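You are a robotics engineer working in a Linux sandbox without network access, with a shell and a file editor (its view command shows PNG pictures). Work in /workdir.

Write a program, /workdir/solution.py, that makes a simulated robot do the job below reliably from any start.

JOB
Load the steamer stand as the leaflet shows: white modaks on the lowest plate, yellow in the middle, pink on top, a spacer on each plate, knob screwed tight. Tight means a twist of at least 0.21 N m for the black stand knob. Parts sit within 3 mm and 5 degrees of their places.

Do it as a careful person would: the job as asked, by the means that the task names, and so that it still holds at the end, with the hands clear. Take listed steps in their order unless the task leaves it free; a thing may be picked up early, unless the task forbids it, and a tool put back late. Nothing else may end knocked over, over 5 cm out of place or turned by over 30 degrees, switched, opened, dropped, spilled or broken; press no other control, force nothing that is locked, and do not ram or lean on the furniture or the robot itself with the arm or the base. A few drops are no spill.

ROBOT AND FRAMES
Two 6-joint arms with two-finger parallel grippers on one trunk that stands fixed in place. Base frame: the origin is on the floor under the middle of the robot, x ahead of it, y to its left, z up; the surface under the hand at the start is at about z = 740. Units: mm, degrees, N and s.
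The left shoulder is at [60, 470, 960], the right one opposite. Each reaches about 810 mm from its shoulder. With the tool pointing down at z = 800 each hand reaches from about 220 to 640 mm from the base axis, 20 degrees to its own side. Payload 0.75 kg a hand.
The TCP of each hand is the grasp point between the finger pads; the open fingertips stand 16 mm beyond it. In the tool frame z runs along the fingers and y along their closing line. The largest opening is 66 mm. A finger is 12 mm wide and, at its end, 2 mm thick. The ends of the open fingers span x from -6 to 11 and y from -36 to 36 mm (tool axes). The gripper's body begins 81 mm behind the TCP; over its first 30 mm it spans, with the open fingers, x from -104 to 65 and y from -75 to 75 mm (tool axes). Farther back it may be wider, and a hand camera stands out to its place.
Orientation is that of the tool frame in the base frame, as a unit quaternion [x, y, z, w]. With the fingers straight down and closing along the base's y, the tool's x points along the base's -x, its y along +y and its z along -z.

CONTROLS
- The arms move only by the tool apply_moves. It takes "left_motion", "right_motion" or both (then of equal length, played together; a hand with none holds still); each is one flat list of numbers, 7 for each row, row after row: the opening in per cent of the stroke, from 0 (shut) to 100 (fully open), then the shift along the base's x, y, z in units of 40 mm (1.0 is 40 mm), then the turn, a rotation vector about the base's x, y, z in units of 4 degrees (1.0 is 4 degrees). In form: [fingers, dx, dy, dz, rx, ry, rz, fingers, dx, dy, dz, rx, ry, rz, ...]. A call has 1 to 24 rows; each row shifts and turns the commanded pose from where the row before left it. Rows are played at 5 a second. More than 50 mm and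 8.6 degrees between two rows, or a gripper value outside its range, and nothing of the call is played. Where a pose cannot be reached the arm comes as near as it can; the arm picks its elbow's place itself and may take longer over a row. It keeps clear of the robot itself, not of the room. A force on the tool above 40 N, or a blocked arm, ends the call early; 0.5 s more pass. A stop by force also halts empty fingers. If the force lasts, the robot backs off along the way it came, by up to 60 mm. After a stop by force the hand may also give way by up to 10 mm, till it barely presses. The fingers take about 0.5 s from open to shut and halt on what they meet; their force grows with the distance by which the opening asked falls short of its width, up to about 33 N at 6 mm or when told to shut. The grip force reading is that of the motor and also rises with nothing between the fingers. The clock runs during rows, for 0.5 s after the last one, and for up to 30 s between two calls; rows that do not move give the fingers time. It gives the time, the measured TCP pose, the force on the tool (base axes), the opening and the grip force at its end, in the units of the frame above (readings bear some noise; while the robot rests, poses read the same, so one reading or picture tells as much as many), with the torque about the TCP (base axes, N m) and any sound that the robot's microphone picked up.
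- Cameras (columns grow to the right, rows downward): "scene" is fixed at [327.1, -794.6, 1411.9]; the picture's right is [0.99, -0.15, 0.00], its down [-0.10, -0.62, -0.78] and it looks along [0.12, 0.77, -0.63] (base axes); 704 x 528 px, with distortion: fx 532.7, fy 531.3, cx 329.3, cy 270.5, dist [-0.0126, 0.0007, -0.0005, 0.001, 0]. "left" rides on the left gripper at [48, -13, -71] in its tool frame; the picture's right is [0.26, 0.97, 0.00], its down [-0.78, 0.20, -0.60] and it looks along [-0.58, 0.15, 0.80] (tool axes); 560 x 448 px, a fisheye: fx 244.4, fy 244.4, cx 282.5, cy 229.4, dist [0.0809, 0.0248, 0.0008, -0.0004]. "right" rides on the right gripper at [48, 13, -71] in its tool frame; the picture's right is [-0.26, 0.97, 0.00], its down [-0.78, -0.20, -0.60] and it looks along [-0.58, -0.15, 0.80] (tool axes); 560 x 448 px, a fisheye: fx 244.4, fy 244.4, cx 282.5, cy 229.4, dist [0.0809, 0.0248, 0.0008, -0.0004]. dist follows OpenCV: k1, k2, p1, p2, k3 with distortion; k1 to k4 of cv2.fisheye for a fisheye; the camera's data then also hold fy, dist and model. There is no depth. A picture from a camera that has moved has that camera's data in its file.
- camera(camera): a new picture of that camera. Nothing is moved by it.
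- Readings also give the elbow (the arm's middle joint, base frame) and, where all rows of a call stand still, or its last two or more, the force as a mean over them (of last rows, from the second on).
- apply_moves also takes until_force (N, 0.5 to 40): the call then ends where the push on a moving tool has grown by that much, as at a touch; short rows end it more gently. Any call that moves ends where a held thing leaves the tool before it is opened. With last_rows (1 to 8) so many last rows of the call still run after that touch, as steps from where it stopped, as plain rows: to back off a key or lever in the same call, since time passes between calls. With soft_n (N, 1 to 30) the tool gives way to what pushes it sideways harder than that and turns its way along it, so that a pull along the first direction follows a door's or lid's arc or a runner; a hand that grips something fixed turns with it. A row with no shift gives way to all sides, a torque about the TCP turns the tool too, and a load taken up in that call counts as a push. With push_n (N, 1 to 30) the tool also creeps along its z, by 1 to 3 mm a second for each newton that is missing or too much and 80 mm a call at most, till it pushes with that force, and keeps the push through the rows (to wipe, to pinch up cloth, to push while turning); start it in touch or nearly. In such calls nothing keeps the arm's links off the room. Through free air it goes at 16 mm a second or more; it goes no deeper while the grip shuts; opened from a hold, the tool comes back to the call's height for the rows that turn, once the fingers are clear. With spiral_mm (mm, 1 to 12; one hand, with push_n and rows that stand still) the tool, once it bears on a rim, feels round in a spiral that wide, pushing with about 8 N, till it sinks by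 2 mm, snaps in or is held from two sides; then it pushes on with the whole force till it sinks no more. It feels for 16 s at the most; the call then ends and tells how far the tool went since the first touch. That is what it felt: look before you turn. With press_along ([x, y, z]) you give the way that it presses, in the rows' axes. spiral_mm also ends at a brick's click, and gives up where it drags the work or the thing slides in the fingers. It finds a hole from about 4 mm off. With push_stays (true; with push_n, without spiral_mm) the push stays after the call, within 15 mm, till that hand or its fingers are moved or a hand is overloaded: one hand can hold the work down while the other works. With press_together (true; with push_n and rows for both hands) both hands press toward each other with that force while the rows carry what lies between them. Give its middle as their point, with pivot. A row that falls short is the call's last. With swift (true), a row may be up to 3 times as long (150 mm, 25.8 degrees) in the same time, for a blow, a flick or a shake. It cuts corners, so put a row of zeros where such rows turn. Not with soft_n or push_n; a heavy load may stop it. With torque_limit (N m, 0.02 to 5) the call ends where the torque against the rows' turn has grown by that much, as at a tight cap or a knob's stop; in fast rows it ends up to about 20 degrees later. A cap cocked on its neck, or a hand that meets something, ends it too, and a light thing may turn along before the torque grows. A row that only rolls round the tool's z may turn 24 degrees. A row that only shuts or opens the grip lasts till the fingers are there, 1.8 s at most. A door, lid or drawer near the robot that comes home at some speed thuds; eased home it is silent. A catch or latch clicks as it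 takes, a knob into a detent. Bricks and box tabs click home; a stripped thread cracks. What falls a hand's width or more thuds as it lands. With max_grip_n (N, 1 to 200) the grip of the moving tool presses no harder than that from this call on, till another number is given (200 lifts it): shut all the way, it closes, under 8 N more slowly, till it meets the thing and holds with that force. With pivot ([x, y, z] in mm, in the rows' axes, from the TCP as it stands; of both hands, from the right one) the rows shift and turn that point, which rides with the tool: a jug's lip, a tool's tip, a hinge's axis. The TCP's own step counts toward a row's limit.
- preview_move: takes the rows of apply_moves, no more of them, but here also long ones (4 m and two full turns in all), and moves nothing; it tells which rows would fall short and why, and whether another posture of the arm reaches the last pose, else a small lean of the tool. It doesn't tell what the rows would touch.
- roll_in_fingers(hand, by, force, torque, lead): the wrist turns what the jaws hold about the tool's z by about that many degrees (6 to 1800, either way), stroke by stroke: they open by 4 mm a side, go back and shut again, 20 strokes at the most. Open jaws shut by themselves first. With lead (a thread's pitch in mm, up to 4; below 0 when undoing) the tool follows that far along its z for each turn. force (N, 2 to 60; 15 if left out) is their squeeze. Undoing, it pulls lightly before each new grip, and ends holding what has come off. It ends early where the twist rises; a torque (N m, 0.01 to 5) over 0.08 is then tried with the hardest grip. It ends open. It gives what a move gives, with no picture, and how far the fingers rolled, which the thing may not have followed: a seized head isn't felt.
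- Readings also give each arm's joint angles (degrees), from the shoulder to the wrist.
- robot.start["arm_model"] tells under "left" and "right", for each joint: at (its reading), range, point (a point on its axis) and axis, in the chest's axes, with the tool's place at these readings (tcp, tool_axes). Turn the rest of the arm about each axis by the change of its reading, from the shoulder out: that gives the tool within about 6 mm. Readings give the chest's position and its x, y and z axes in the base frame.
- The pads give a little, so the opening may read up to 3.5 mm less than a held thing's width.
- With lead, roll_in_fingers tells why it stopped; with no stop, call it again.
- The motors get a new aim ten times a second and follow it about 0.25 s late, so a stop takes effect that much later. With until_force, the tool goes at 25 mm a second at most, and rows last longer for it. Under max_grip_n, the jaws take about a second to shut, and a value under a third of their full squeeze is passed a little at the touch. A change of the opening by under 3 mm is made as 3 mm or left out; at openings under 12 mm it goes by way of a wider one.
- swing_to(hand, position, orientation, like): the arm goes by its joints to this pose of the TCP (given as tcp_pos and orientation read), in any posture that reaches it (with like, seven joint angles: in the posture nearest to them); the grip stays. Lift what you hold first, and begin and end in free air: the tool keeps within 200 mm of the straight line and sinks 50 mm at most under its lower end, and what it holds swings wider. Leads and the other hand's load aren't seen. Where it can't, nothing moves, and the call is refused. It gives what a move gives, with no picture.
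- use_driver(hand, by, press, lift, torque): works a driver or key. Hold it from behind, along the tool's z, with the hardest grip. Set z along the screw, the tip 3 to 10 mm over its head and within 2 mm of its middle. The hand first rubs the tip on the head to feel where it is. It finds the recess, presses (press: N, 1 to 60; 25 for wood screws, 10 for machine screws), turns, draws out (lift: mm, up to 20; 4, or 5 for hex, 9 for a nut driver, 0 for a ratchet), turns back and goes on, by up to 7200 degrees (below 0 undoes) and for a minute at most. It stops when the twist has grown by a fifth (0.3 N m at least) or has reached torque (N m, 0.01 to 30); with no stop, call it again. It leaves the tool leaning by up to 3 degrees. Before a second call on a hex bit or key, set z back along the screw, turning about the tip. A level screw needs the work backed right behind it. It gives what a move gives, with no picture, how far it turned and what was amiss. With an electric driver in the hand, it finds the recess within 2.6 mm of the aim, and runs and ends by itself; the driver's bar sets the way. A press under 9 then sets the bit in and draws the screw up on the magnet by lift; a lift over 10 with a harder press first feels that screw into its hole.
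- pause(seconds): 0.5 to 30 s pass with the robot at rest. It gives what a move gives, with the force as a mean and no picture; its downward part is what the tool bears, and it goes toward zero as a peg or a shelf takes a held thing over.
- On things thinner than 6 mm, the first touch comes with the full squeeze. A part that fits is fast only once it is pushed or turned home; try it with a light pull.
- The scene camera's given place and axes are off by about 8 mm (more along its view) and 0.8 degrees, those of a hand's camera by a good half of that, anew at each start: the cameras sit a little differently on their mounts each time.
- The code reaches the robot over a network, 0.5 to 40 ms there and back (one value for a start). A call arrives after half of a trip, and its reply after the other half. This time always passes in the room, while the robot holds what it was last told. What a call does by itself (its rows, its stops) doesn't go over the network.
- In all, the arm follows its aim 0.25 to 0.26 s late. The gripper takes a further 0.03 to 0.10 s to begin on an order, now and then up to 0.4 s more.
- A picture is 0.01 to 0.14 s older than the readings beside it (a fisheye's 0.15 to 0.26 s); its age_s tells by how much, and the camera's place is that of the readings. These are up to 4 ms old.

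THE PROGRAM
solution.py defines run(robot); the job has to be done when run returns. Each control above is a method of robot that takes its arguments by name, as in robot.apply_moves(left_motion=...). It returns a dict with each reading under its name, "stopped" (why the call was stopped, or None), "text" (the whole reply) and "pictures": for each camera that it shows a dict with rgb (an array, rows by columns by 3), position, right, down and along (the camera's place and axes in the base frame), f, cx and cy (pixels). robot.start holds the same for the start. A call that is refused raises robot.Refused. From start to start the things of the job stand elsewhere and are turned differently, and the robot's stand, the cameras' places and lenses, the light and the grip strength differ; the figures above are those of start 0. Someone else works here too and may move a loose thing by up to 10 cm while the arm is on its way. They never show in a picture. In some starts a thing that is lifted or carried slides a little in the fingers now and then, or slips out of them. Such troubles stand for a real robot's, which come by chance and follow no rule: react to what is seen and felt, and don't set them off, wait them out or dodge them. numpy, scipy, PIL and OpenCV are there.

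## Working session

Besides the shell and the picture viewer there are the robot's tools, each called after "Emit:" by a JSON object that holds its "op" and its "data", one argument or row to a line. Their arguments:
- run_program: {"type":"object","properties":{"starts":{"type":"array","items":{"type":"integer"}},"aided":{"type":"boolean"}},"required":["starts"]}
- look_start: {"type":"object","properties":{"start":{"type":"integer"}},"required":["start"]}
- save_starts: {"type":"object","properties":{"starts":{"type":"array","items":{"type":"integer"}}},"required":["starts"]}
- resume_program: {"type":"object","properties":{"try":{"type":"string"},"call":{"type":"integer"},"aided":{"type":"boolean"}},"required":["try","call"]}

Start 0 reads:
clock: 0.0
left_tcp_pos: [284.5, 50.9, 1053.3]
left_orientation: [0.002, 1.0, 0.01, -0.006]
left_contact_force: [1.0, -0.6, -0.4]
left_moment: [0.0, 0.0, 0.0]
left_opening: 65.9
left_gripper_force: 0.1
left_joint angles: [61.8, 25.8, 0.0, 54.8, 0.1, 100.7, 61.5]
left_elbow: [147.1, 308.0, 1203.9]
right_tcp_pos: [335.0, -250.1, 1060.5]
right_orientation: [-0.001, 1.0, -0.006, -0.008]
right_contact_force: [0.4, -1.0, 0.3]
right_moment: [-0.01, -0.02, -0.05]
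right_opening: 65.9
right_gripper_force: 0.1
right_joint angles: [38.6, -0.6, 0.0, 90.7, 0.0, 91.1, 38.4]
right_elbow: [104.0, -435.0, 1261.0]
chest position: [-0.1, -0.0, 959.9]
chest axes: [[1.0, -0.0002, 0.0], [0.0002, 1.0, 0.0], [0.0, 0.0, 1.0]]
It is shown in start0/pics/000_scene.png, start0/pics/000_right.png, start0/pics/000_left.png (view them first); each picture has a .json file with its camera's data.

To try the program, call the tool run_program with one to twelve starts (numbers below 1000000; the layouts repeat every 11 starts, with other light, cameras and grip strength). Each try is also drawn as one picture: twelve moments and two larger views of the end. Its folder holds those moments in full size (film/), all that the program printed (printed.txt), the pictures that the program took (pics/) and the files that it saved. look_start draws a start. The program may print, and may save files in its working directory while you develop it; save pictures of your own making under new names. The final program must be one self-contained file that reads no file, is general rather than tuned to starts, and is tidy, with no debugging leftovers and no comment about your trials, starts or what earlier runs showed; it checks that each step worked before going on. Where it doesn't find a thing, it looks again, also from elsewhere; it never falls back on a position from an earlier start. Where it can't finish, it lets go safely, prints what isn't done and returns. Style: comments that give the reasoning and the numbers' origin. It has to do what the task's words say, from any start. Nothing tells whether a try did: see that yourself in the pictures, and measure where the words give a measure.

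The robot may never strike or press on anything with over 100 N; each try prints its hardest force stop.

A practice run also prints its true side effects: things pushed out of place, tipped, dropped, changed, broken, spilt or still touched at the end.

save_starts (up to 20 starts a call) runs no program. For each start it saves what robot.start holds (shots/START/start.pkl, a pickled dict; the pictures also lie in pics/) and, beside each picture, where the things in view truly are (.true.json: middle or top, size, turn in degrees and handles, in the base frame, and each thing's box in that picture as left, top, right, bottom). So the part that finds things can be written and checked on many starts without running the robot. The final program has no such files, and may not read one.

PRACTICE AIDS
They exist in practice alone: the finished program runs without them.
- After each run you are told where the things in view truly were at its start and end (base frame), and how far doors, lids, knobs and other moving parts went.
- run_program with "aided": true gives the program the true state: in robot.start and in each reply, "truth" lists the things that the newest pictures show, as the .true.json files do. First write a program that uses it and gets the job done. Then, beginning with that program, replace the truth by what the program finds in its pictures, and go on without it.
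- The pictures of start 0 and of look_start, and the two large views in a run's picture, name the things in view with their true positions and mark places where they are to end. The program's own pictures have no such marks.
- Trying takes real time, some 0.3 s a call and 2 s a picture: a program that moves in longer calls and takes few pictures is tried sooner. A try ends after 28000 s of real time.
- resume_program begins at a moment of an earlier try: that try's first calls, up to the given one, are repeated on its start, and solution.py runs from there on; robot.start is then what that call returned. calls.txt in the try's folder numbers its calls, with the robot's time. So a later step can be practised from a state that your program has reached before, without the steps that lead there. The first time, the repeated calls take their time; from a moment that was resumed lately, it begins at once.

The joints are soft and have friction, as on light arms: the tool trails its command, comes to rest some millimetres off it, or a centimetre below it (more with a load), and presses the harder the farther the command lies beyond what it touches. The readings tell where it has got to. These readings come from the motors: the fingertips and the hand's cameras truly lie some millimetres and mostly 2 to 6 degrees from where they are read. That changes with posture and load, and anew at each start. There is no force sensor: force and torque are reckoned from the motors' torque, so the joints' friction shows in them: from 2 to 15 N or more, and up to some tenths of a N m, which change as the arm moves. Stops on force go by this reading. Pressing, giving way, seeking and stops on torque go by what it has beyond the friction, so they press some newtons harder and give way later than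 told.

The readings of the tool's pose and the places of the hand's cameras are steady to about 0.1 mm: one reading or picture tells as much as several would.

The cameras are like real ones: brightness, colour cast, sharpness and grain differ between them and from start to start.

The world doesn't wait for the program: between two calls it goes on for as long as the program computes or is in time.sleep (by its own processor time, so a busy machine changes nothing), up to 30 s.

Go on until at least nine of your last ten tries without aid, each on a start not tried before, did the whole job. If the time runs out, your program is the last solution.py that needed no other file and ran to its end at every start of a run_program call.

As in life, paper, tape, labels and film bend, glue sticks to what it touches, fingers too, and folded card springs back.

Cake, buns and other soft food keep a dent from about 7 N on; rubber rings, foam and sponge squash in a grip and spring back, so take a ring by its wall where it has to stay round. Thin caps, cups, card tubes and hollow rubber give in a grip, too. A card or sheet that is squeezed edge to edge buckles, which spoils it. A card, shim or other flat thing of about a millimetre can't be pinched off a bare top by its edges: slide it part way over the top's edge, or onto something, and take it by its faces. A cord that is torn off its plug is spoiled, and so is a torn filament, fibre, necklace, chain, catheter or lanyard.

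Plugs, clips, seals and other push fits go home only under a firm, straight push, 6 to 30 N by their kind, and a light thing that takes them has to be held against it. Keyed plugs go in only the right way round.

```bash
cd /workdir; ls -laR . | head -50; cat start0/pics/*.json; nproc; free -g; python3 -c "import sys; print(sys.version)"; pip list 2>/dev/null
```

```text
.:
total 16
drwxr-xr-x  4 agent agent 4096 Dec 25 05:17 .
drwxr-xr-x 22 root  root  4096 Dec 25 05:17 ..
drwxr-xr-x  2 agent agent 4096 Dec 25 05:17 pics
drwxr-xr-x  3 agent agent 4096 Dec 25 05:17 start0

./pics:
total 8
drwxr-xr-x 2 agent agent 4096 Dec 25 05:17 .
drwxr-xr-x 4 agent agent 4096 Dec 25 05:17 ..

./start0:
total 12
drwxr-xr-x 3 agent agent 4096 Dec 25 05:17 .
drwxr-xr-x 4 agent agent 4096 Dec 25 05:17 ..
drwxr-xr-x 2 agent agent 4096 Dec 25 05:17 pics

./start0/pics:
total 1136
drwxr-xr-x 2 agent agent   4096 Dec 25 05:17 .
drwxr-xr-x 3 agent agent   4096 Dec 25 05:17 ..
-rw-r--r-- 1 agent agent    271 Jan  1  1970 000_left.json
-rw-r--r-- 1 agent agent 316369 Jan  1  1970 000_left.png
-rw-r--r-- 1 agent agent    274 Jan  1  1970 000_right.json
-rw-r--r-- 1 agent agent 330706 Jan  1  1970 000_right.png
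-rw-r--r-- 1 agent agent    275 Jan  1  1970 000_scene.json
-rw-r--r-- 1 agent agent 490100 Jan  1  1970 000_scene.png
{"position": [237.2, 36.6, 1124.7], "right": [-0.2514, 0.9676, 0.0216], "down": [0.7846, 0.1907, 0.5899], "along": [0.5667, 0.1653, -0.8071], "f": 244.4, "cx": 282.5, "cy": 229.4, "fy": 244.4, "dist": [0.0809, 0.0248, 0.0008, -0.0004], "model": "fisheye", "age_s": 0.224}{"position": [288.2, -236.5, 1132.5], "right": [0.2539, 0.9671, -0.0176], "down": [0.786, -0.1957, 0.5863], "along": [0.5636, -0.1627, -0.8098], "f": 244.4, "cx": 282.5, "cy": 229.4, "fy": 244.4, "dist": [0.0809, 0.0248, 0.0008, -0.0004], "model": "fisheye", "age_s": 0.255}{"position": [327.1, -794.6, 1411.9], "right": [0.9883, -0.1524, 0.0], "down": [-0.0962, -0.6238, -0.7757], "along": [0.1182, 0.7666, -0.6311], "f": 532.7, "cx": 329.3, "cy": 270.5, "fy": 531.3, "dist": [-0.0126, 0.0007, -0.0005, 0.001, 0], "model": "radial", "age_s": 0.044}2
               total        used        free      shared  buff/cache   available
Mem:               3           0           3           0           0           3
Swap:              0           0           0
3.13.15 (main, Aug  5 2026, 12:25:43) [GCC 15.3.0]
```

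View /workdir/start0/pics/000_scene.png

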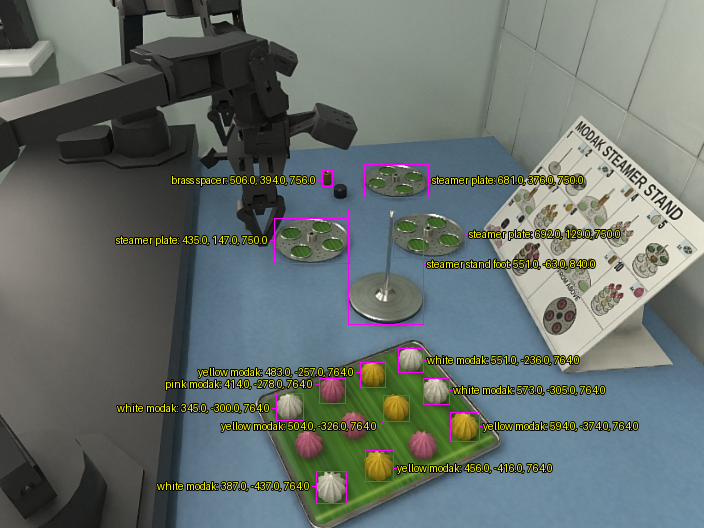

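View /workdir/start0/pics/000_right.png

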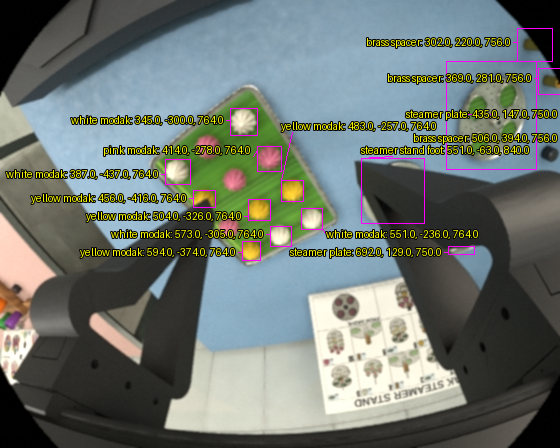

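View /workdir/start0/pics/000_left.png

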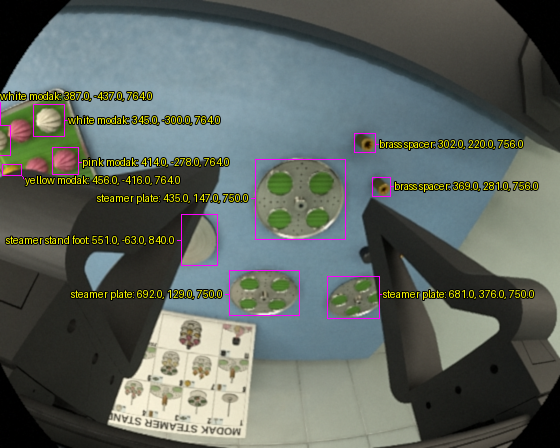

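Emit:
{"op": "save_starts", "data": {
  "starts": [0,1,2,3,4,5,6,7,8,9,10]
}}

```text
shots/0: start.pkl, pics/000_scene.true.json, pics/000_right.true.json, pics/000_left.true.json
shots/1: start.pkl, pics/000_scene.true.json, pics/000_right.true.json, pics/000_left.true.json
shots/2: start.pkl, pics/000_scene.true.json, pics/000_right.true.json, pics/000_left.true.json
shots/3: start.pkl, pics/000_scene.true.json, pics/000_right.true.json, pics/000_left.true.json
shots/4: start.pkl, pics/000_scene.true.json, pics/000_right.true.json, pics/000_left.true.json
shots/5: start.pkl, pics/000_scene.true.json, pics/000_right.true.json, pics/000_left.true.json
shots/6: start.pkl, pics/000_scene.true.json, pics/000_right.true.json, pics/000_left.true.json
shots/7: start.pkl, pics/000_scene.true.json, pics/000_right.true.json, pics/000_left.true.json
shots/8: start.pkl, pics/000_scene.true.json, pics/000_right.true.json, pics/000_left.true.json
shots/9: start.pkl, pics/000_scene.true.json, pics/000_right.true.json, pics/000_left.true.json
shots/10: start.pkl, pics/000_scene.true.json, pics/000_right.true.json, pics/000_left.true.json
```

```bash
cd /workdir; python3 -c "
import numpy, scipy, cv2, PIL
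print(numpy.__version__, scipy.__version__, cv2.__version__, PIL.__version__)
try:
    import matplotlib; print('mpl')
except Exception as e: print(e)
"; which gcc g++
```

```text
2.3.5 1.16.1 4.12.0 12.3.0
No module named 'matplotlib'
which: no gcc in (/usr/local/sbin:/usr/local/bin:/usr/sbin:/usr/bin:/sbin:/bin)
which: no g++ in (/usr/local/sbin:/usr/local/bin:/usr/sbin:/usr/bin:/sbin:/bin)
```

```bash
cd /workdir; ls -R shots/0; cat shots/0/pics/000_scene.true.json; echo; cat shots/0/pics/000_left.true.json; echo; python3 -c "
import pickle
s=pickle.load(open('shots/0/start.pkl','rb'))
for k,v in s.items():
    if k=='pictures':
        for c,p in v.items(): print(c,{a:(b if a!='rgb' else b.shape) for a,b in p.items()})
    else: print(k, repr(v))
"
```

```text
shots/0:
pics
start.pkl

shots/0/pics:
000_left.json
000_left.png
000_left.true.json
000_right.json
000_right.png
000_right.true.json
000_scene.json
000_scene.png
000_scene.true.json
{"time_s": 0.0, "things": [{"name": "steamer stand foot", "centre": [551.0, -63.0, 840.0], "size": [140.0, 140.0, 200.0], "yaw": -96.0, "tilt": 0, "foot_top_z": [740.0, 940.0], "box": [348, 209, 423, 324]}, {"name": "steamer plate", "centre": [435.0, 147.0, 750.0], "size": [162.0, 162.0, 20.0], "yaw": -78.0, "tilt": 0, "foot_top_z": [740.0, 760.0], "box": [274, 218, 349, 263]}, {"name": "brass spacer", "centre": [369.0, 281.0, 756.0], "size": [22.0, 21.0, 32.0], "yaw": -13.0, "tilt": 0, "foot_top_z": [740.0, 772.0]}, {"name": "white modak", "centre": [387.0, -437.0, 764.0], "size": [38.0, 38.0, 40.0], "yaw": 1.0, "tilt": 0, "foot_top_z": [744.0, 784.0], "box": [316, 471, 346, 503]}, {"name": "white modak", "centre": [345.0, -300.0, 764.0], "size": [38.0, 38.0, 40.0], "yaw": -73.0, "tilt": 0, "foot_top_z": [744.0, 784.0], "box":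 [276, 393, 303, 420]}, {"name": "white modak", "centre": [551.0, -236.0, 764.0], "size": [38.0, 38.0, 40.0], "yaw": -100.0, "tilt": 0, "foot_top_z": [744.0, 784.0], "box": [398, 348, 423, 372]}, {"name": "white modak", "centre": [573.0, -305.0, 764.0], "size": [38.0, 38.0, 40.0], "yaw": -63.0, "tilt": 0, "foot_top_z": [744.0, 784.0], "box": [423, 378, 449, 404]}, {"name": "steamer plate", "centre": [692.0, 129.0, 750.0], "size": [162.0, 162.0, 20.0], "yaw": -85.0, "tilt": 0, "foot_top_z": [740.0, 760.0], "box": [393, 213, 465, 257]}, {"name": "brass spacer", "centre": [506.0, 394.0, 756.0], "size": [22.0, 21.0, 32.0], "yaw": 106.0, "tilt": 0, "foot_top_z": [740.0, 772.0], "box": [322, 170, 332, 186]}, {"name": "yellow modak", "centre": [594.0, -374.0, 764.0], "size": [38.0, 38.0, 40.0], "yaw": -26.0, "tilt": 0, "foot_top_z": [744.0, 784.0], "box": [450, 412, 479, 441]}, {"name": "yellow modak", "centre": [504.0, -326.0, 764.0], "size": [38.0, 38.0, 40.0], "yaw": -174.0, "tilt": 0, "foot_top_z": [744.0, 784.0], "box": [383, 395, 409, 421]}, {"name": "yellow modak", "centre": [456.0, -416.0, 764.0], "size": [38.0, 38.0, 40.0], "yaw": 112.0, "tilt": 0, "foot_top_z": [744.0, 784.0], "box": [365, 450, 393, 481]}, {"name": "yellow modak", "centre": [483.0, -257.0, 764.0], "size": [38.0, 38.0, 40.0], "yaw": 149.0, "tilt": 0, "foot_top_z": [744.0, 784.0], "box": [360, 362, 385, 387]}, {"name": "steamer plate", "centre": [681.0, 376.0, 750.0], "size": [162.0, 162.0, 20.0], "yaw": 145.0, "tilt": 0, "foot_top_z": [740.0, 760.0], "box": [364, 164, 428, 197]}, {"name": "brass spacer", "centre": [302.0, 220.0, 756.0], "size": [22.0, 21.0, 32.0], "yaw": 136.0, "tilt": 0, "foot_top_z": [740.0, 772.0]}, {"name": "pink modak", "centre": [414.0, -278.0, 764.0], "size": [38.0, 38.0, 40.0],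 "yaw": 38.0, "tilt": 0, "foot_top_z": [744.0, 784.0], "box": [319, 378, 345, 403]}]}
{"time_s": 0.0, "things": [{"name": "steamer stand foot", "centre": [551.0, -63.0, 840.0], "size": [140.0, 140.0, 200.0], "yaw": -96.0, "tilt": 0, "foot_top_z": [740.0, 940.0], "box": [181, 214, 217, 265]}, {"name": "steamer plate", "centre": [435.0, 147.0, 750.0], "size": [162.0, 162.0, 20.0], "yaw": -78.0, "tilt": 0, "foot_top_z": [740.0, 760.0], "box": [255, 159, 345, 239]}, {"name": "brass spacer", "centre": [369.0, 281.0, 756.0], "size": [22.0, 21.0, 32.0], "yaw": -13.0, "tilt": 0, "foot_top_z": [740.0, 772.0], "box": [372, 177, 390, 196]}, {"name": "white modak", "centre": [387.0, -437.0, 764.0], "size": [38.0, 38.0, 40.0], "yaw": 1.0, "tilt": 0, "foot_top_z": [744.0, 784.0], "box": [-18, 125, 10, 155]}, {"name": "white modak", "centre": [345.0, -300.0, 764.0], "size": [38.0, 38.0, 40.0], "yaw": -73.0, "tilt": 0, "foot_top_z": [744.0, 784.0], "box": [33, 104, 64, 136]}, {"name": "white modak", "centre": [551.0, -236.0, 764.0], "size": [38.0, 38.0, 40.0], "yaw": -100.0, "tilt": 0, "foot_top_z": [744.0, 784.0]}, {"name": "white modak", "centre": [573.0, -305.0, 764.0], "size": [38.0, 38.0, 40.0], "yaw": -63.0, "tilt": 0, "foot_top_z": [744.0, 784.0]}, {"name": "steamer plate", "centre": [692.0, 129.0, 750.0], "size": [162.0, 162.0, 20.0], "yaw": -85.0, "tilt": 0, "foot_top_z": [740.0, 760.0], "box": [229, 270, 299, 315]}, {"name": "brass spacer", "centre": [506.0, 394.0, 756.0], "size": [22.0, 21.0, 32.0], "yaw": 106.0, "tilt": 0, "foot_top_z": [740.0, 772.0]}, {"name": "yellow modak", "centre": [594.0, -374.0, 764.0], "size": [38.0, 38.0, 40.0], "yaw": -26.0, "tilt": 0, "foot_top_z": [744.0, 784.0]}, {"name": "yellow modak", "centre": [504.0, -326.0, 764.0], "size": [38.0, 38.0, 40.0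], "yaw": -174.0, "tilt": 0, "foot_top_z": [744.0, 784.0]}, {"name": "yellow modak", "centre": [456.0, -416.0, 764.0], "size": [38.0, 38.0, 40.0], "yaw": 112.0, "tilt": 0, "foot_top_z": [744.0, 784.0], "box": [2, 164, 21, 175]}, {"name": "yellow modak", "centre": [483.0, -257.0, 764.0], "size": [38.0, 38.0, 40.0], "yaw": 149.0, "tilt": 0, "foot_top_z": [744.0, 784.0]}, {"name": "steamer plate", "centre": [681.0, 376.0, 750.0], "size": [162.0, 162.0, 20.0], "yaw": 145.0, "tilt": 0, "foot_top_z": [740.0, 760.0], "box": [327, 276, 379, 318]}, {"name": "brass spacer", "centre": [302.0, 220.0, 756.0], "size": [22.0, 21.0, 32.0], "yaw": 136.0, "tilt": 0, "foot_top_z": [740.0, 772.0], "box": [354, 133, 375, 152]}, {"name": "pink modak", "centre": [414.0, -278.0, 764.0], "size": [38.0, 38.0, 40.0], "yaw": 38.0, "tilt": 0, "foot_top_z": [744.0, 784.0], "box": [52, 147, 78, 174]}]}
stopped None
text 'clock: 0.0\nleft_tcp_pos: [284.5, 50.9, 1053.3]\nleft_orientation: [0.002, 1.0, 0.01, -0.006]\nleft_contact_force: [1.0, -0.6, -0.4]\nleft_moment: [0.0, 0.0, 0.0]\nleft_opening: 65.9\nleft_gripper_force: 0.1\nleft_joint angles: [61.8, 25.8, 0.0, 54.8, 0.1, 100.7, 61.5]\nleft_elbow: [147.1, 308.0, 1203.9]\nright_tcp_pos: [335.0, -250.1, 1060.5]\nright_orientation: [-0.001, 1.0, -0.006, -0.008]\nright_contact_force: [0.4, -1.0, 0.3]\nright_moment: [-0.01, -0.02, -0.05]\nright_opening: 65.9\nright_gripper_force: 0.1\nright_joint angles: [38.6, -0.6, 0.0, 90.7, 0.0, 91.1, 38.4]\nright_elbow: [104.0, -435.0, 1261.0]\nchest position: [-0.1, -0.0, 959.9]\nchest axes: [[1.0, -0.0002, 0.0], [0.0002, 1.0, 0.0], [0.0, 0.0, 1.0]]'
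clock 0.0
left_tcp_pos [284.5, 50.9, 1053.3]
left_orientation [0.002, 1.0, 0.01, -0.006]
left_contact_force [1.0, -0.6, -0.4]
left_moment [0.0, 0.0, 0.0]
left_opening 65.9
left_gripper_force 0.1
left_joint angles [61.8, 25.8, 0.0, 54.8, 0.1, 100.7, 61.5]
left_elbow [147.1, 308.0, 1203.9]
right_tcp_pos [335.0, -250.1, 1060.5]
right_orientation [-0.001, 1.0, -0.006, -0.008]
right_contact_force [0.4, -1.0, 0.3]
right_moment [-0.01, -0.02, -0.05]
right_opening 65.9
right_gripper_force 0.1
right_joint angles [38.6, -0.6, 0.0, 90.7, 0.0, 91.1, 38.4]
right_elbow [104.0, -435.0, 1261.0]
chest position [-0.1, -0.0, 959.9]
chest axes [[1.0, -0.0002, 0.0], [0.0002, 1.0, 0.0], [0.0, 0.0, 1.0]]
scene {'position': array([ 327.1, -794.6, 1411.9]), 'right': array([ 0.9883, -0.1524,  0.    ]), 'down': array([-0.0962, -0.6238, -0.7757]), 'along': array([ 0.1182,  0.7666, -0.6311]), 'f': 532.7, 'cx': 329.3, 'cy': 270.5, 'fy': 531.3, 'dist': array([-0.0126,  0.0007, -0.0005,  0.001 ,  0.    ]), 'model': 'radial', 'age_s': 0.044, 'rgb': (528, 704, 3)}
right {'position': array([ 288.2, -236.5, 1132.5]), 'right': array([ 0.2539,  0.9671, -0.0176]), 'down': array([ 0.786 , -0.1957,  0.5863]), 'along': array([ 0.5636, -0.1627, -0.8098]), 'f': 244.4, 'cx': 282.5, 'cy': 229.4, 'fy': 244.4, 'dist': array([ 0.0809,  0.0248,  0.0008, -0.0004]), 'model': 'fisheye', 'age_s': 0.255, 'rgb': (448, 560, 3)}
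left {'position': array([ 237.2,   36.6, 1124.7]), 'right': array([-0.2514,  0.9676,  0.0216]), 'down': array([0.7846, 0.1907, 0.5899]), 'along': array([ 0.5667,  0.1653, -0.8071]), 'f': 244.4, 'cx': 282.5, 'cy': 229.4, 'fy': 244.4, 'dist': array([ 0.0809,  0.0248,  0.0008, -0.0004]), 'model': 'fisheye', 'age_s': 0.224, 'rgb': (448, 560, 3)}
arm_model {'left': {'at': [61.78, 25.82, 0.0, 54.84, 0.13, 100.71, 61.51], 'range': [[-175.0, 175.0], [-104.0, 70.0], [0.0, 0.0], [2.0, 178.0], [-175.0, 175.0], [-105.0, 126.0], [-175.0, 175.0]], 'point': [[60.0, 470.0, -48.1], [60.0, 470.0, 0.0], [60.0, 470.0, 0.0], [147.1, 307.6, 244.1], [240.4, 133.8, 276.6], [287.1, 46.8, 292.8], [285.7, 48.9, 188.1]], 'axis': [[0.0, 0.0, -1.0], [0.8811, 0.4728, 0.0], [0.0, 0.0, 0.0], [0.8811, 0.4728, 0.0], [-0.4666, 0.8695, -0.1624], [0.8813, 0.4725, -0.0022], [0.0132, -0.0199, 0.9997]], 'slides': [False, False, False, False, False, False, False], 'tcp': [284.5, 50.8, 93.1], 'tool_axes': [[-0.9999, 0.0041, 0.0125], [0.0044, 0.9998, 0.0199], [-0.0124, 0.0199, -0.9997]]}, 'right': {'at': [38.63, -0.61, 0.0, 90.69, 0.04, 91.12, 38.44], 'range': [[-175.0, 175.0], [-104.0, 70.0], [0.0, 0.0], [2.0, 178.0], [-175.0, 175.0], [-105.0, 126.0], [-175.0, 175.0]], 'point': [[60.0, -470.0, -48.0], [60.0, -470.0, 0.0], [60.0, -470.0, 0.0], [104.0, -434.8, 300.6], [260.2, -310.0, 300.4], [338.4, -247.5, 300.2], [336.6, -248.8, 195.5]], 'axis': [[0.0, 0.0, 1.0], [-0.6243, 0.7812, 0.0], [0.0, 0.0, 0.0], [-0.6243, 0.7812, 0.0], [0.7812, 0.6243, -0.0013], [-0.6243, 0.7812, 0.0007], [-0.0167, -0.0124, -0.9998]], 'slides': [False, False, False, False, False, False, False], 'tcp': [335.1, -250.0, 100.5], 'tool_axes': [[-0.9999, -0.0025, 0.016], [-0.0027, 0.9999, -0.0124], [-0.0159, -0.0124, -0.9998]]}}
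```

```bash
cd /workdir; mkdir -p v; python3 -c "
import pickle, numpy as np
from PIL import Image
ims=[pickle.load(open(f'shots/{i}/start.pkl','rb'))['pictures']['scene']['rgb'] for i in range(11)]
print([i.shape for i in ims])
ims.append(np.zeros_like(ims[0]))
for k in range(3):
    a=ims[4*k:4*k+4]
    Image.fromarray(np.vstack([np.hstack(a[:2]),np.hstack(a[2:])])).save(f'v/scenes{k}.png')
"
```

```text
[(528, 704, 3), (528, 704, 3), (528, 704, 3), (528, 704, 3), (528, 704, 3), (528, 704, 3), (528, 704, 3), (528, 704, 3), (528, 704, 3), (528, 704, 3), (528, 704, 3)]
```

View /workdir/v/scenes0.png

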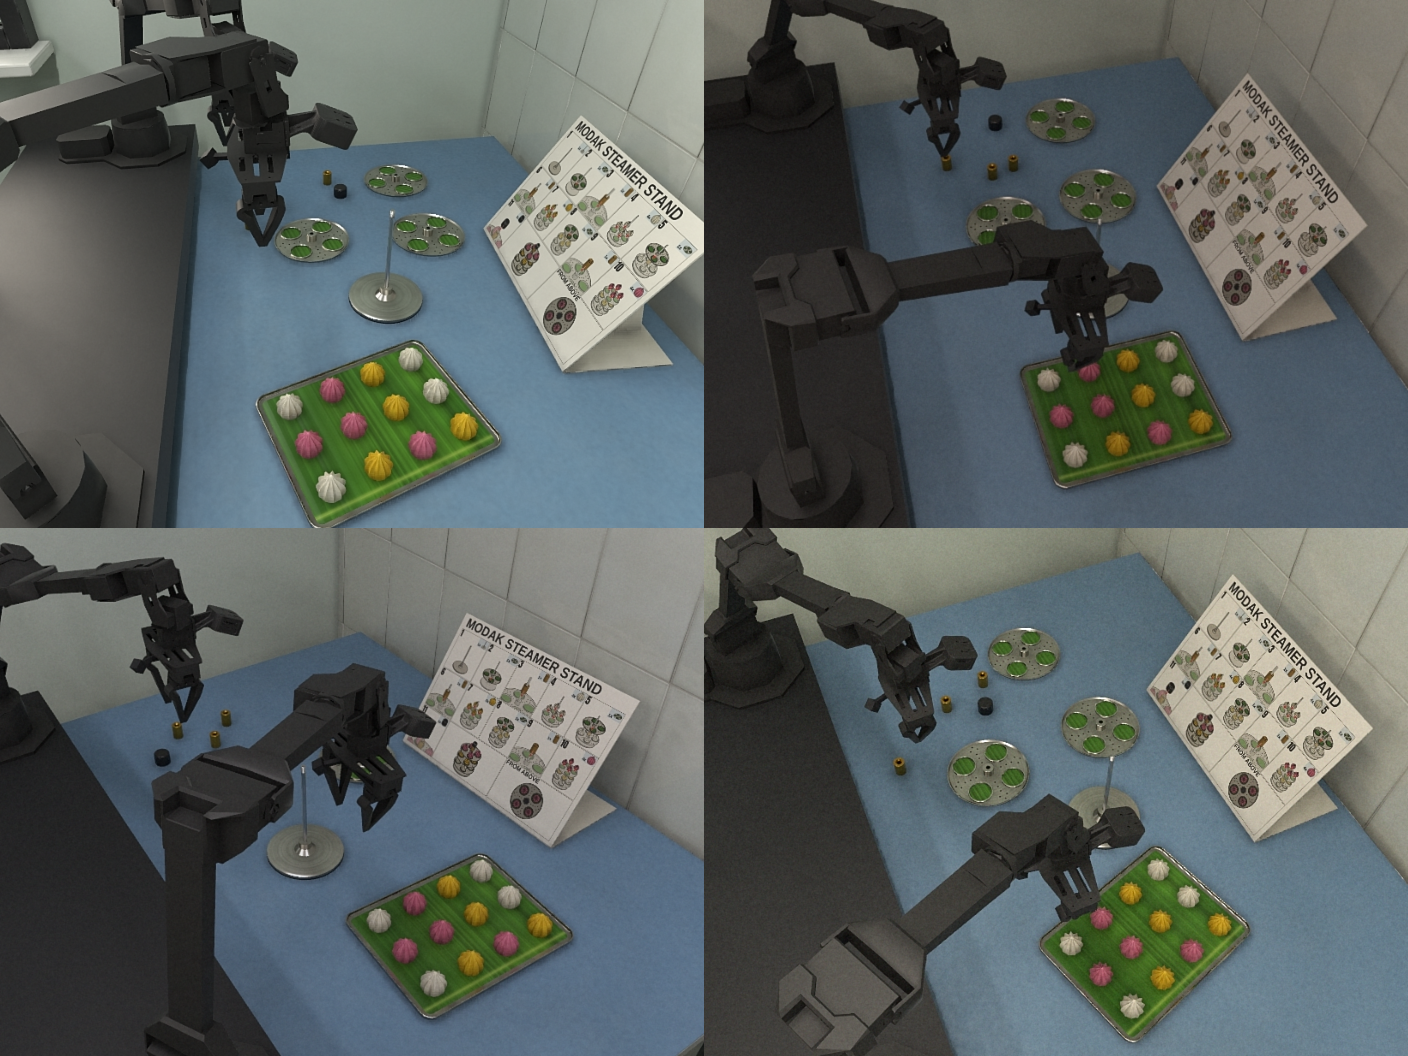

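View /workdir/v/scenes1.png

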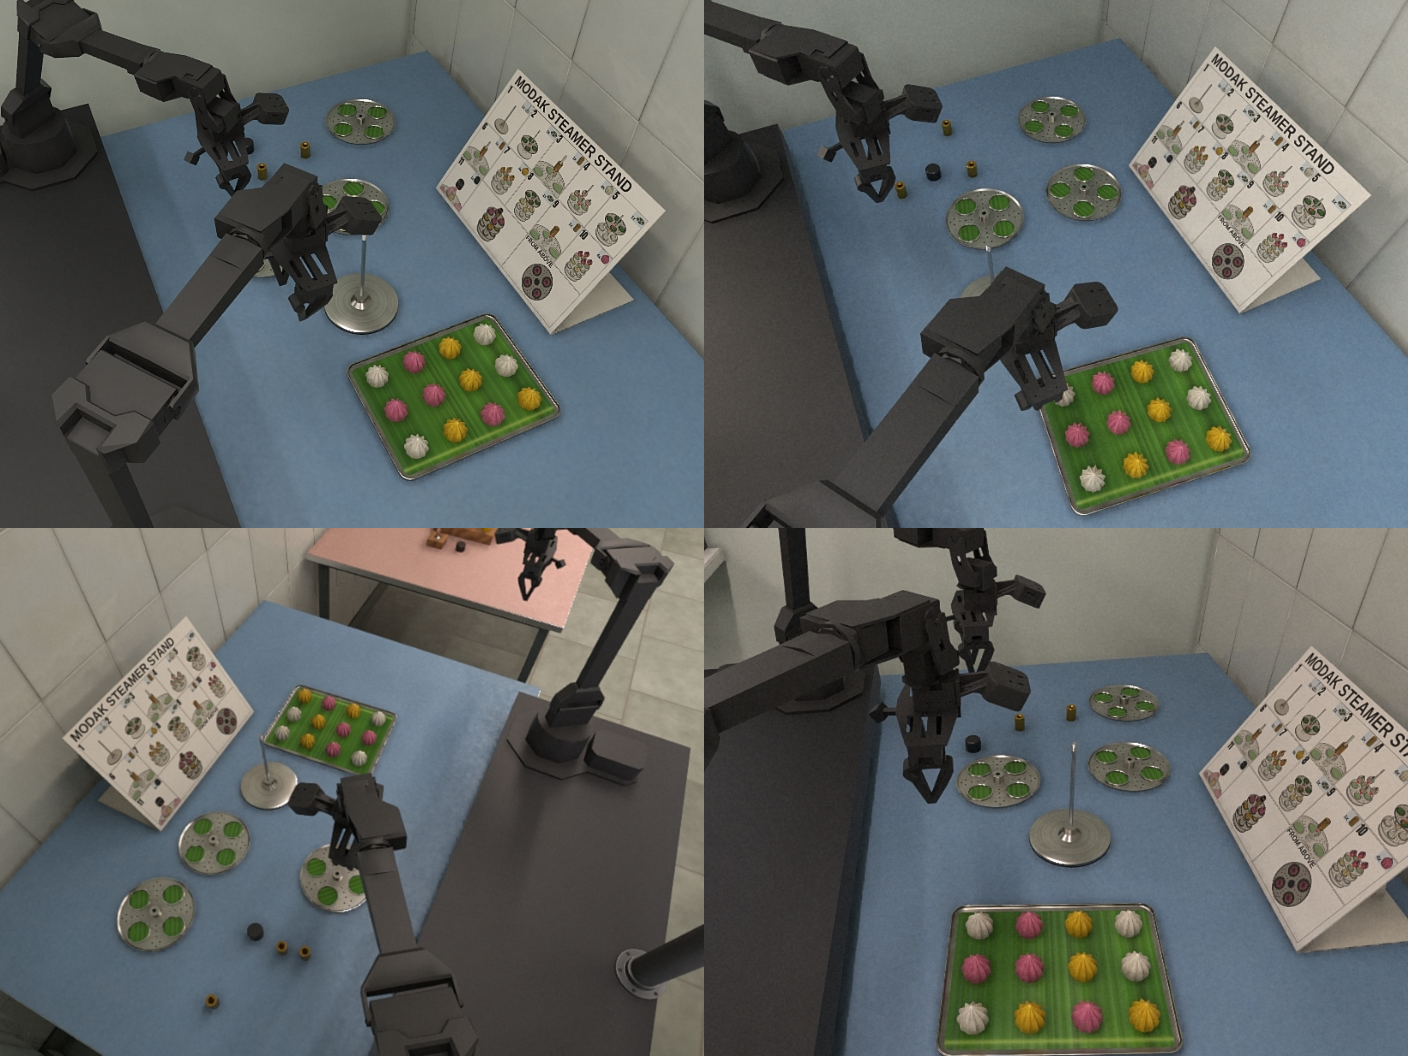

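View /workdir/v/scenes2.png

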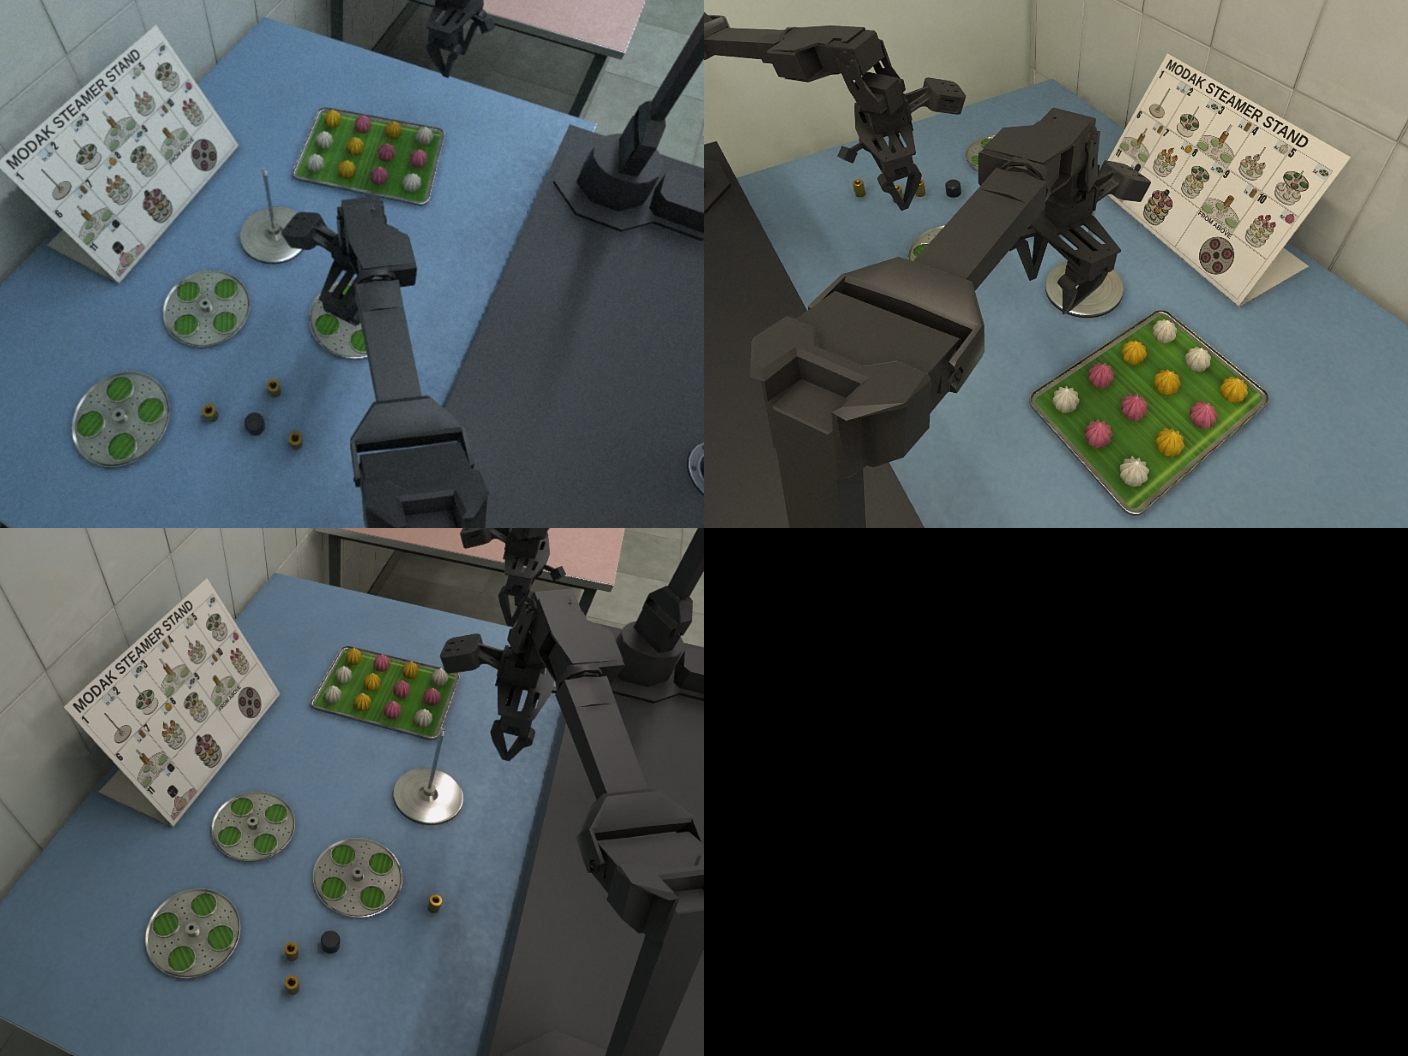

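```bash
cd /workdir; python3 -c "
import json,pickle,glob
for i in range(11):
    s=pickle.load(open(f'shots/{i}/start.pkl','rb'))
    T={}
    for f in glob.glob(f'shots/{i}/pics/*.true.json'):
        for t in json.load(open(f))['things']:
            T[(t['name'],tuple(t['centre']))]=t
    print('start',i,'L',s['left_tcp_pos'],'R',s['right_tcp_pos'],'chest',s['chest position'],'cam',s['pictures']['scene']['position'], s['pictures']['scene']['f'], s['pictures']['left']['f'],s['pictures']['right']['f'], s['arm_model']['left']['point'][1])
    for k in sorted(T):
        t=T[k]
        if 'modak' not in k[0] or i<1: print('   ',k[0],t['centre'],t['size'],t['yaw'],t['foot_top_z'], {a:b for a,b in t.items() if a not in ('name','centre','size','yaw','foot_top_z','box','tilt')})
    print('   modaks',[ (k[0][0],int(k[1][0]),int(k[1][1]),int(k[1][2])) for k in sorted(T) if 'modak' in k[0]])
"
python3 -c "
from PIL import Image
im=Image.open('/workdir/shots/2/pics/000_scene.png').crop((390,70,660,330)).resize((1350,1300),Image.LANCZOS); im.save('/workdir/v/leaf.png')"
```

```text
start 0 L [284.5, 50.9, 1053.3] R [335.0, -250.1, 1060.5] chest [-0.1, -0.0, 959.9] cam [ 327.1 -794.6 1411.9] 532.7 244.4 244.4 [60.0, 470.0, 0.0]
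    brass spacer [302.0, 220.0, 756.0] [22.0, 21.0, 32.0] 136.0 [740.0, 772.0] {}
    brass spacer [369.0, 281.0, 756.0] [22.0, 21.0, 32.0] -13.0 [740.0, 772.0] {}
    brass spacer [506.0, 394.0, 756.0] [22.0, 21.0, 32.0] 106.0 [740.0, 772.0] {}
    pink modak [414.0, -278.0, 764.0] [38.0, 38.0, 40.0] 38.0 [744.0, 784.0] {}
    steamer plate [435.0, 147.0, 750.0] [162.0, 162.0, 20.0] -78.0 [740.0, 760.0] {}
    steamer plate [681.0, 376.0, 750.0] [162.0, 162.0, 20.0] 145.0 [740.0, 760.0] {}
    steamer plate [692.0, 129.0, 750.0] [162.0, 162.0, 20.0] -85.0 [740.0, 760.0] {}
    steamer stand foot [551.0, -63.0, 840.0] [140.0, 140.0, 200.0] -96.0 [740.0, 940.0] {}
    white modak [345.0, -300.0, 764.0] [38.0, 38.0, 40.0] -73.0 [744.0, 784.0] {}
    white modak [387.0, -437.0, 764.0] [38.0, 38.0, 40.0] 1.0 [744.0, 784.0] {}
    white modak [551.0, -236.0, 764.0] [38.0, 38.0, 40.0] -100.0 [744.0, 784.0] {}
    white modak [573.0, -305.0, 764.0] [38.0, 38.0, 40.0] -63.0 [744.0, 784.0] {}
    yellow modak [456.0, -416.0, 764.0] [38.0, 38.0, 40.0] 112.0 [744.0, 784.0] {}
    yellow modak [483.0, -257.0, 764.0] [38.0, 38.0, 40.0] 149.0 [744.0, 784.0] {}
    yellow modak [504.0, -326.0, 764.0] [38.0, 38.0, 40.0] -174.0 [744.0, 784.0] {}
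    yellow modak [594.0, -374.0, 764.0] [38.0, 38.0, 40.0] -26.0 [744.0, 784.0] {}
   modaks [('p', 414, -278, 764), ('w', 345, -300, 764), ('w', 387, -437, 764), ('w', 551, -236, 764), ('w', 573, -305, 764), ('y', 456, -416, 764), ('y', 483, -257, 764), ('y', 504, -326, 764), ('y', 594, -374, 764)]
start 1 L [349.5, 49.1, 1015.6] R [443.7, -400.7, 977.1] chest [-0.1, -0.0, 959.9] cam [ 235.5 -963.9 1832.7] 730.3 244.4 244.4 [60.0, 470.0, 0.0]
    brass spacer [377.0, 275.0, 756.0] [22.0, 21.0, 32.0] -149.0 [740.0, 772.0] {}
    brass spacer [468.0, 220.0, 756.0] [22.0, 21.0, 32.0] 160.0 [740.0, 772.0] {}
    brass spacer [519.0, 235.0, 756.0] [22.0, 21.0, 32.0] 156.0 [740.0, 772.0] {}
    steamer plate [461.0, 67.0, 750.0] [162.0, 162.0, 20.0] -101.0 [740.0, 760.0] {}
    steamer plate [666.0, 368.0, 750.0] [162.0, 162.0, 20.0] 107.0 [740.0, 760.0] {}
    steamer plate [671.0, 102.0, 750.0] [162.0, 162.0, 20.0] -78.0 [740.0, 760.0] {}
    steamer stand foot [581.0, -140.0, 840.0] [140.0, 140.0, 200.0] -92.0 [740.0, 940.0] {}
   modaks [('p', 515, -318, 764), ('w', 443, -319, 764), ('w', 446, -463, 764), ('w', 659, -315, 764), ('w', 660, -387, 764), ('y', 518, -462, 764), ('y', 587, -317, 764), ('y', 588, -389, 764), ('y', 662, -459, 764)]
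start 2 L [287.2, 36.6, 1065.0] R [412.7, -264.1, 1004.1] chest [0.1, 0.0, 960.0] cam [ -43.1 -899.2 1667.1] 730.3 244.4 244.4 [60.0, 470.0, 0.0]
    brass spacer [407.0, 404.0, 756.0] [22.0, 21.0, 32.0] 109.0 [740.0, 772.0] {}
    brass spacer [462.0, 327.0, 756.0] [22.0, 21.0, 32.0] -130.0 [740.0, 772.0] {}
    brass spacer [520.0, 390.0, 756.0] [22.0, 21.0, 32.0] -3.0 [740.0, 772.0] {}
    steamer plate [458.0, 172.0, 750.0] [162.0, 162.0, 20.0] -87.0 [740.0, 760.0] {}
    steamer plate [689.0, 114.0, 750.0] [162.0, 162.0, 20.0] -75.0 [740.0, 760.0] {}
    steamer plate [758.0, 330.0, 750.0] [162.0, 162.0, 20.0] -79.0 [740.0, 760.0] {}
    steamer stand foot [448.0, -67.0, 840.0] [140.0, 140.0, 200.0] 160.0 [740.0, 940.0] {}
   modaks [('p', 527, -285, 764), ('w', 450, -427, 764), ('w', 455, -283, 764), ('w', 668, -362, 764), ('w', 671, -290, 764), ('y', 522, -429, 764), ('y', 596, -360, 764), ('y', 599, -288, 764), ('y', 666, -434, 764)]
start 3 L [287.1, 33.3, 1040.3] R [392.2, -324.8, 999.0] chest [0.0, 0.1, 960.0] cam [ 164.3 -729.4 1926.4] 730.3 244.4 244.4 [60.0, 470.0, 0.0]
    brass spacer [272.0, 172.0, 756.0] [22.0, 21.0, 32.0] -163.0 [740.0, 772.0] {}
    brass spacer [412.0, 291.0, 756.0] [22.0, 21.0, 32.0] -117.0 [740.0, 772.0] {}
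    brass spacer [509.0, 327.0, 756.0] [22.0, 21.0, 32.0] -164.0 [740.0, 772.0] {}
    steamer plate [431.0, 99.0, 750.0] [162.0, 162.0, 20.0] -84.0 [740.0, 760.0] {}
    steamer plate [626.0, 376.0, 750.0] [162.0, 162.0, 20.0] -86.0 [740.0, 760.0] {}
    steamer plate [689.0, 116.0, 750.0] [162.0, 162.0, 20.0] -86.0 [740.0, 760.0] {}
    steamer stand foot [594.0, -87.0, 840.0] [140.0, 140.0, 200.0] 85.0 [740.0, 940.0] {}
   modaks [('p', 494, -280, 764), ('w', 425, -303, 764), ('w', 470, -439, 764), ('w', 631, -236, 764), ('w', 653, -304, 764), ('y', 538, -417, 764), ('y', 562, -258, 764), ('y', 585, -326, 764), ('y', 675, -372, 764)]
start 4 L [345.2, 74.4, 1011.9] R [341.1, -241.8, 1064.0] chest [-0.1, 0.0, 960.0] cam [ 149.7 -818.8 1845.1] 730.3 244.4 244.4 [60.0, 470.0, 0.0]
    brass spacer [427.0, 244.0, 756.0] [22.0, 21.0, 32.0] -132.0 [740.0, 772.0] {}
    brass spacer [479.0, 320.0, 756.0] [22.0, 21.0, 32.0] 104.0 [740.0, 772.0] {}
    brass spacer [592.0, 347.0, 756.0] [22.0, 21.0, 32.0] 82.0 [740.0, 772.0] {}
    steamer plate [410.0, 126.0, 750.0] [162.0, 162.0, 20.0] -90.0 [740.0, 760.0] {}
    steamer plate [616.0, 159.0, 750.0] [162.0, 162.0, 20.0] -78.0 [740.0, 760.0] {}
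    steamer plate [754.0, 402.0, 750.0] [162.0, 162.0, 20.0] -121.0 [740.0, 760.0] {}
    steamer stand foot [529.0, -82.0, 840.0] [140.0, 140.0, 200.0] 57.0 [740.0, 940.0] {}
   modaks [('p', 555, -245, 764), ('w', 483, -246, 764), ('w', 484, -390, 764), ('w', 699, -317, 764), ('w', 699, -245, 764), ('y', 556, -389, 764), ('y', 627, -317, 764), ('y', 627, -245, 764), ('y', 700, -389, 764)]
start 5 L [321.1, 147.7, 1036.8] R [409.9, -214.2, 983.8] chest [0.0, -0.1, 960.0] cam [ 304.  -484.  1655.8] 557.9 244.4 244.4 [60.0, 470.0, 0.0]
    brass spacer [374.0, 381.0, 756.0] [22.0, 21.0, 32.0] 3.0 [740.0, 772.0] {}
    brass spacer [528.0, 527.0, 756.0] [22.0, 21.0, 32.0] -122.0 [740.0, 772.0] {}
    brass spacer [535.0, 377.0, 756.0] [22.0, 21.0, 32.0] -67.0 [740.0, 772.0] {}
    steamer plate [513.0, 245.0, 750.0] [162.0, 162.0, 20.0] -105.0 [740.0, 760.0] {}
    steamer plate [737.0, 226.0, 750.0] [162.0, 162.0, 20.0] -72.0 [740.0, 760.0] {}
    steamer plate [773.0, 467.0, 750.0] [162.0, 162.0, 20.0] -37.0 [740.0, 760.0] {}
    steamer stand foot [453.0, 35.0, 840.0] [140.0, 140.0, 200.0] -114.0 [740.0, 940.0] {}
   modaks [('p', 564, -187, 764), ('w', 474, -321, 764), ('w', 492, -178, 764), ('w', 697, -277, 764), ('w', 706, -205, 764), ('y', 545, -330, 764), ('y', 626, -268, 764), ('y', 635, -196, 764), ('y', 688, -348, 764)]
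start 6 L [345.1, 72.6, 985.6] R [254.5, -775.3, 1007.2] chest [-0.0, -0.0, 960.0] cam [ 205.9  434.4 1757.7] 494.9 244.4 244.4 [60.0, 470.0, 0.0]
    brass spacer [370.0, 220.0, 756.0] [22.0, 21.0, 32.0] -30.0 [740.0, 772.0] {}
    brass spacer [417.0, 232.0, 756.0] [22.0, 21.0, 32.0] -122.0 [740.0, 772.0] {}
    brass spacer [486.0, 381.0, 756.0] [22.0, 21.0, 32.0] -152.0 [740.0, 772.0] {}
    steamer plate [388.0, 36.0, 750.0] [162.0, 162.0, 20.0] 47.0 [740.0, 760.0] {}
    steamer plate [680.0, 85.0, 750.0] [162.0, 162.0, 20.0] -70.0 [740.0, 760.0] {}
    steamer plate [696.0, 284.0, 750.0] [162.0, 162.0, 20.0] -54.0 [740.0, 760.0] {}
    steamer stand foot [646.0, -109.0, 840.0] [140.0, 140.0, 200.0] 93.0 [740.0, 940.0] {}
   modaks [('p', 550, -272, 764), ('w', 478, -277, 764), ('w', 488, -421, 764), ('w', 694, -263, 764), ('w', 698, -334, 764), ('y', 560, -416, 764), ('y', 622, -267, 764), ('y', 627, -339, 764), ('y', 703, -406, 764)]
start 7 L [394.9, 200.0, 998.6] R [332.1, -118.8, 1014.1] chest [-0.1, -0.1, 959.9] cam [ 371.2 -680.7 1441.1] 571.2 244.4 244.4 [60.0, 470.0, 0.0]
    brass spacer [340.0, 478.0, 756.0] [22.0, 21.0, 32.0] 19.0 [740.0, 772.0] {}
    brass spacer [486.0, 396.0, 756.0] [22.0, 21.0, 32.0] -65.0 [740.0, 772.0] {}
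    brass spacer [606.0, 418.0, 756.0] [22.0, 21.0, 32.0] -158.0 [740.0, 772.0] {}
    steamer plate [422.0, 212.0, 750.0] [162.0, 162.0, 20.0] -93.0 [740.0, 760.0] {}
    steamer plate [686.0, 221.0, 750.0] [162.0, 162.0, 20.0] -87.0 [740.0, 760.0] {}
    steamer plate [741.0, 466.0, 750.0] [162.0, 162.0, 20.0] 13.0 [740.0, 760.0] {}
    steamer stand foot [530.0, 35.0, 840.0] [140.0, 140.0, 200.0] -88.0 [740.0, 940.0] {}
   modaks [('p', 434, -153, 764), ('w', 344, -287, 764), ('w', 362, -144, 764), ('w', 567, -243, 764), ('w', 576, -171, 764), ('y', 415, -296, 764), ('y', 496, -234, 764), ('y', 505, -162, 764), ('y', 558, -314, 764)]
start 8 L [349.6, 43.0, 952.6] R [399.2, -396.0, 1060.3] chest [-0.2, 0.0, 959.9] cam [ 194.3  420.4 1682.2] 560.4 244.4 244.4 [60.0, 470.0, 0.0]
    brass spacer [370.0, 227.0, 756.0] [22.0, 21.0, 32.0] -160.0 [740.0, 772.0] {}
    brass spacer [447.0, 168.0, 756.0] [22.0, 21.0, 32.0] 138.0 [740.0, 772.0] {}
    brass spacer [519.0, 255.0, 756.0] [22.0, 21.0, 32.0] 109.0 [740.0, 772.0] {}
    steamer plate [392.0, -23.0, 750.0] [162.0, 162.0, 20.0] -89.0 [740.0, 760.0] {}
    steamer plate [647.0, 86.0, 750.0] [162.0, 162.0, 20.0] -58.0 [740.0, 760.0] {}
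    steamer plate [653.0, 331.0, 750.0] [162.0, 162.0, 20.0] -93.0 [740.0, 760.0] {}
    steamer stand foot [621.0, -119.0, 840.0] [140.0, 140.0, 200.0] 1.0 [740.0, 940.0] {}
   modaks [('p', 496, -351, 764), ('w', 426, -366, 764), ('w', 457, -507, 764), ('w', 637, -320, 764), ('w', 652, -390, 764), ('y', 527, -492, 764), ('y', 566, -335, 764), ('y', 582, -406, 764), ('y', 668, -461, 764)]
start 9 L [350.3, 42.0, 1014.3] R [416.5, -244.5, 1012.7] chest [-0.1, -0.1, 960.1] cam [ 125.7 -606.7 1502.9] 584.1 244.4 244.4 [60.0, 470.0, 0.0]
    brass spacer [390.0, 396.0, 756.0] [22.0, 21.0, 32.0] -150.0 [740.0, 772.0] {}
    brass spacer [448.0, 334.0, 756.0] [22.0, 21.0, 32.0] 11.0 [740.0, 772.0] {}
    brass spacer [497.0, 328.0, 756.0] [22.0, 21.0, 32.0] -142.0 [740.0, 772.0] {}
    steamer plate [462.0, 125.0, 750.0] [162.0, 162.0, 20.0] -81.0 [740.0, 760.0] {}
    steamer plate [680.0, 135.0, 750.0] [162.0, 162.0, 20.0] -70.0 [740.0, 760.0] {}
    steamer plate [717.0, 355.0, 750.0] [162.0, 162.0, 20.0] -49.0 [740.0, 760.0] {}
    steamer stand foot [620.0, -84.0, 840.0] [140.0, 140.0, 200.0] -124.0 [740.0, 940.0] {}
   modaks [('p', 518, -257, 764), ('w', 446, -262, 764), ('w', 456, -406, 764), ('w', 661, -247, 764), ('w', 666, -319, 764), ('y', 527, -401, 764), ('y', 590, -252, 764), ('y', 594, -324, 764), ('y', 671, -391, 764)]
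start 10 L [280.6, 71.3, 1075.0] R [342.7, -239.5, 1067.1] chest [-0.1, 0.1, 960.2] cam [ 311.9  670.4 1658. ] 557.9 244.4 244.4 [60.0, 470.0, 0.0]
    brass spacer [310.0, 202.0, 756.0] [22.0, 21.0, 32.0] -57.0 [740.0, 772.0] {}
    brass spacer [481.0, 427.0, 756.0] [22.0, 21.0, 32.0] -110.0 [740.0, 772.0] {}
    brass spacer [506.0, 377.0, 756.0] [22.0, 21.0, 32.0] -31.0 [740.0, 772.0] {}
    steamer plate [457.0, 196.0, 750.0] [162.0, 162.0, 20.0] -83.0 [740.0, 760.0] {}
    steamer plate [682.0, 405.0, 750.0] [162.0, 162.0, 20.0] -36.0 [740.0, 760.0] {}
    steamer plate [687.0, 168.0, 750.0] [162.0, 162.0, 20.0] -81.0 [740.0, 760.0] {}
    steamer stand foot [391.0, -32.0, 840.0] [140.0, 140.0, 200.0] 78.0 [740.0, 940.0] {}
   modaks [('p', 533, -223, 764), ('w', 462, -225, 764), ('w', 465, -369, 764), ('w', 677, -220, 764), ('w', 679, -292, 764), ('y', 537, -367, 764), ('y', 605, -221, 764), ('y', 607, -293, 764), ('y', 681, -363, 764)]
```

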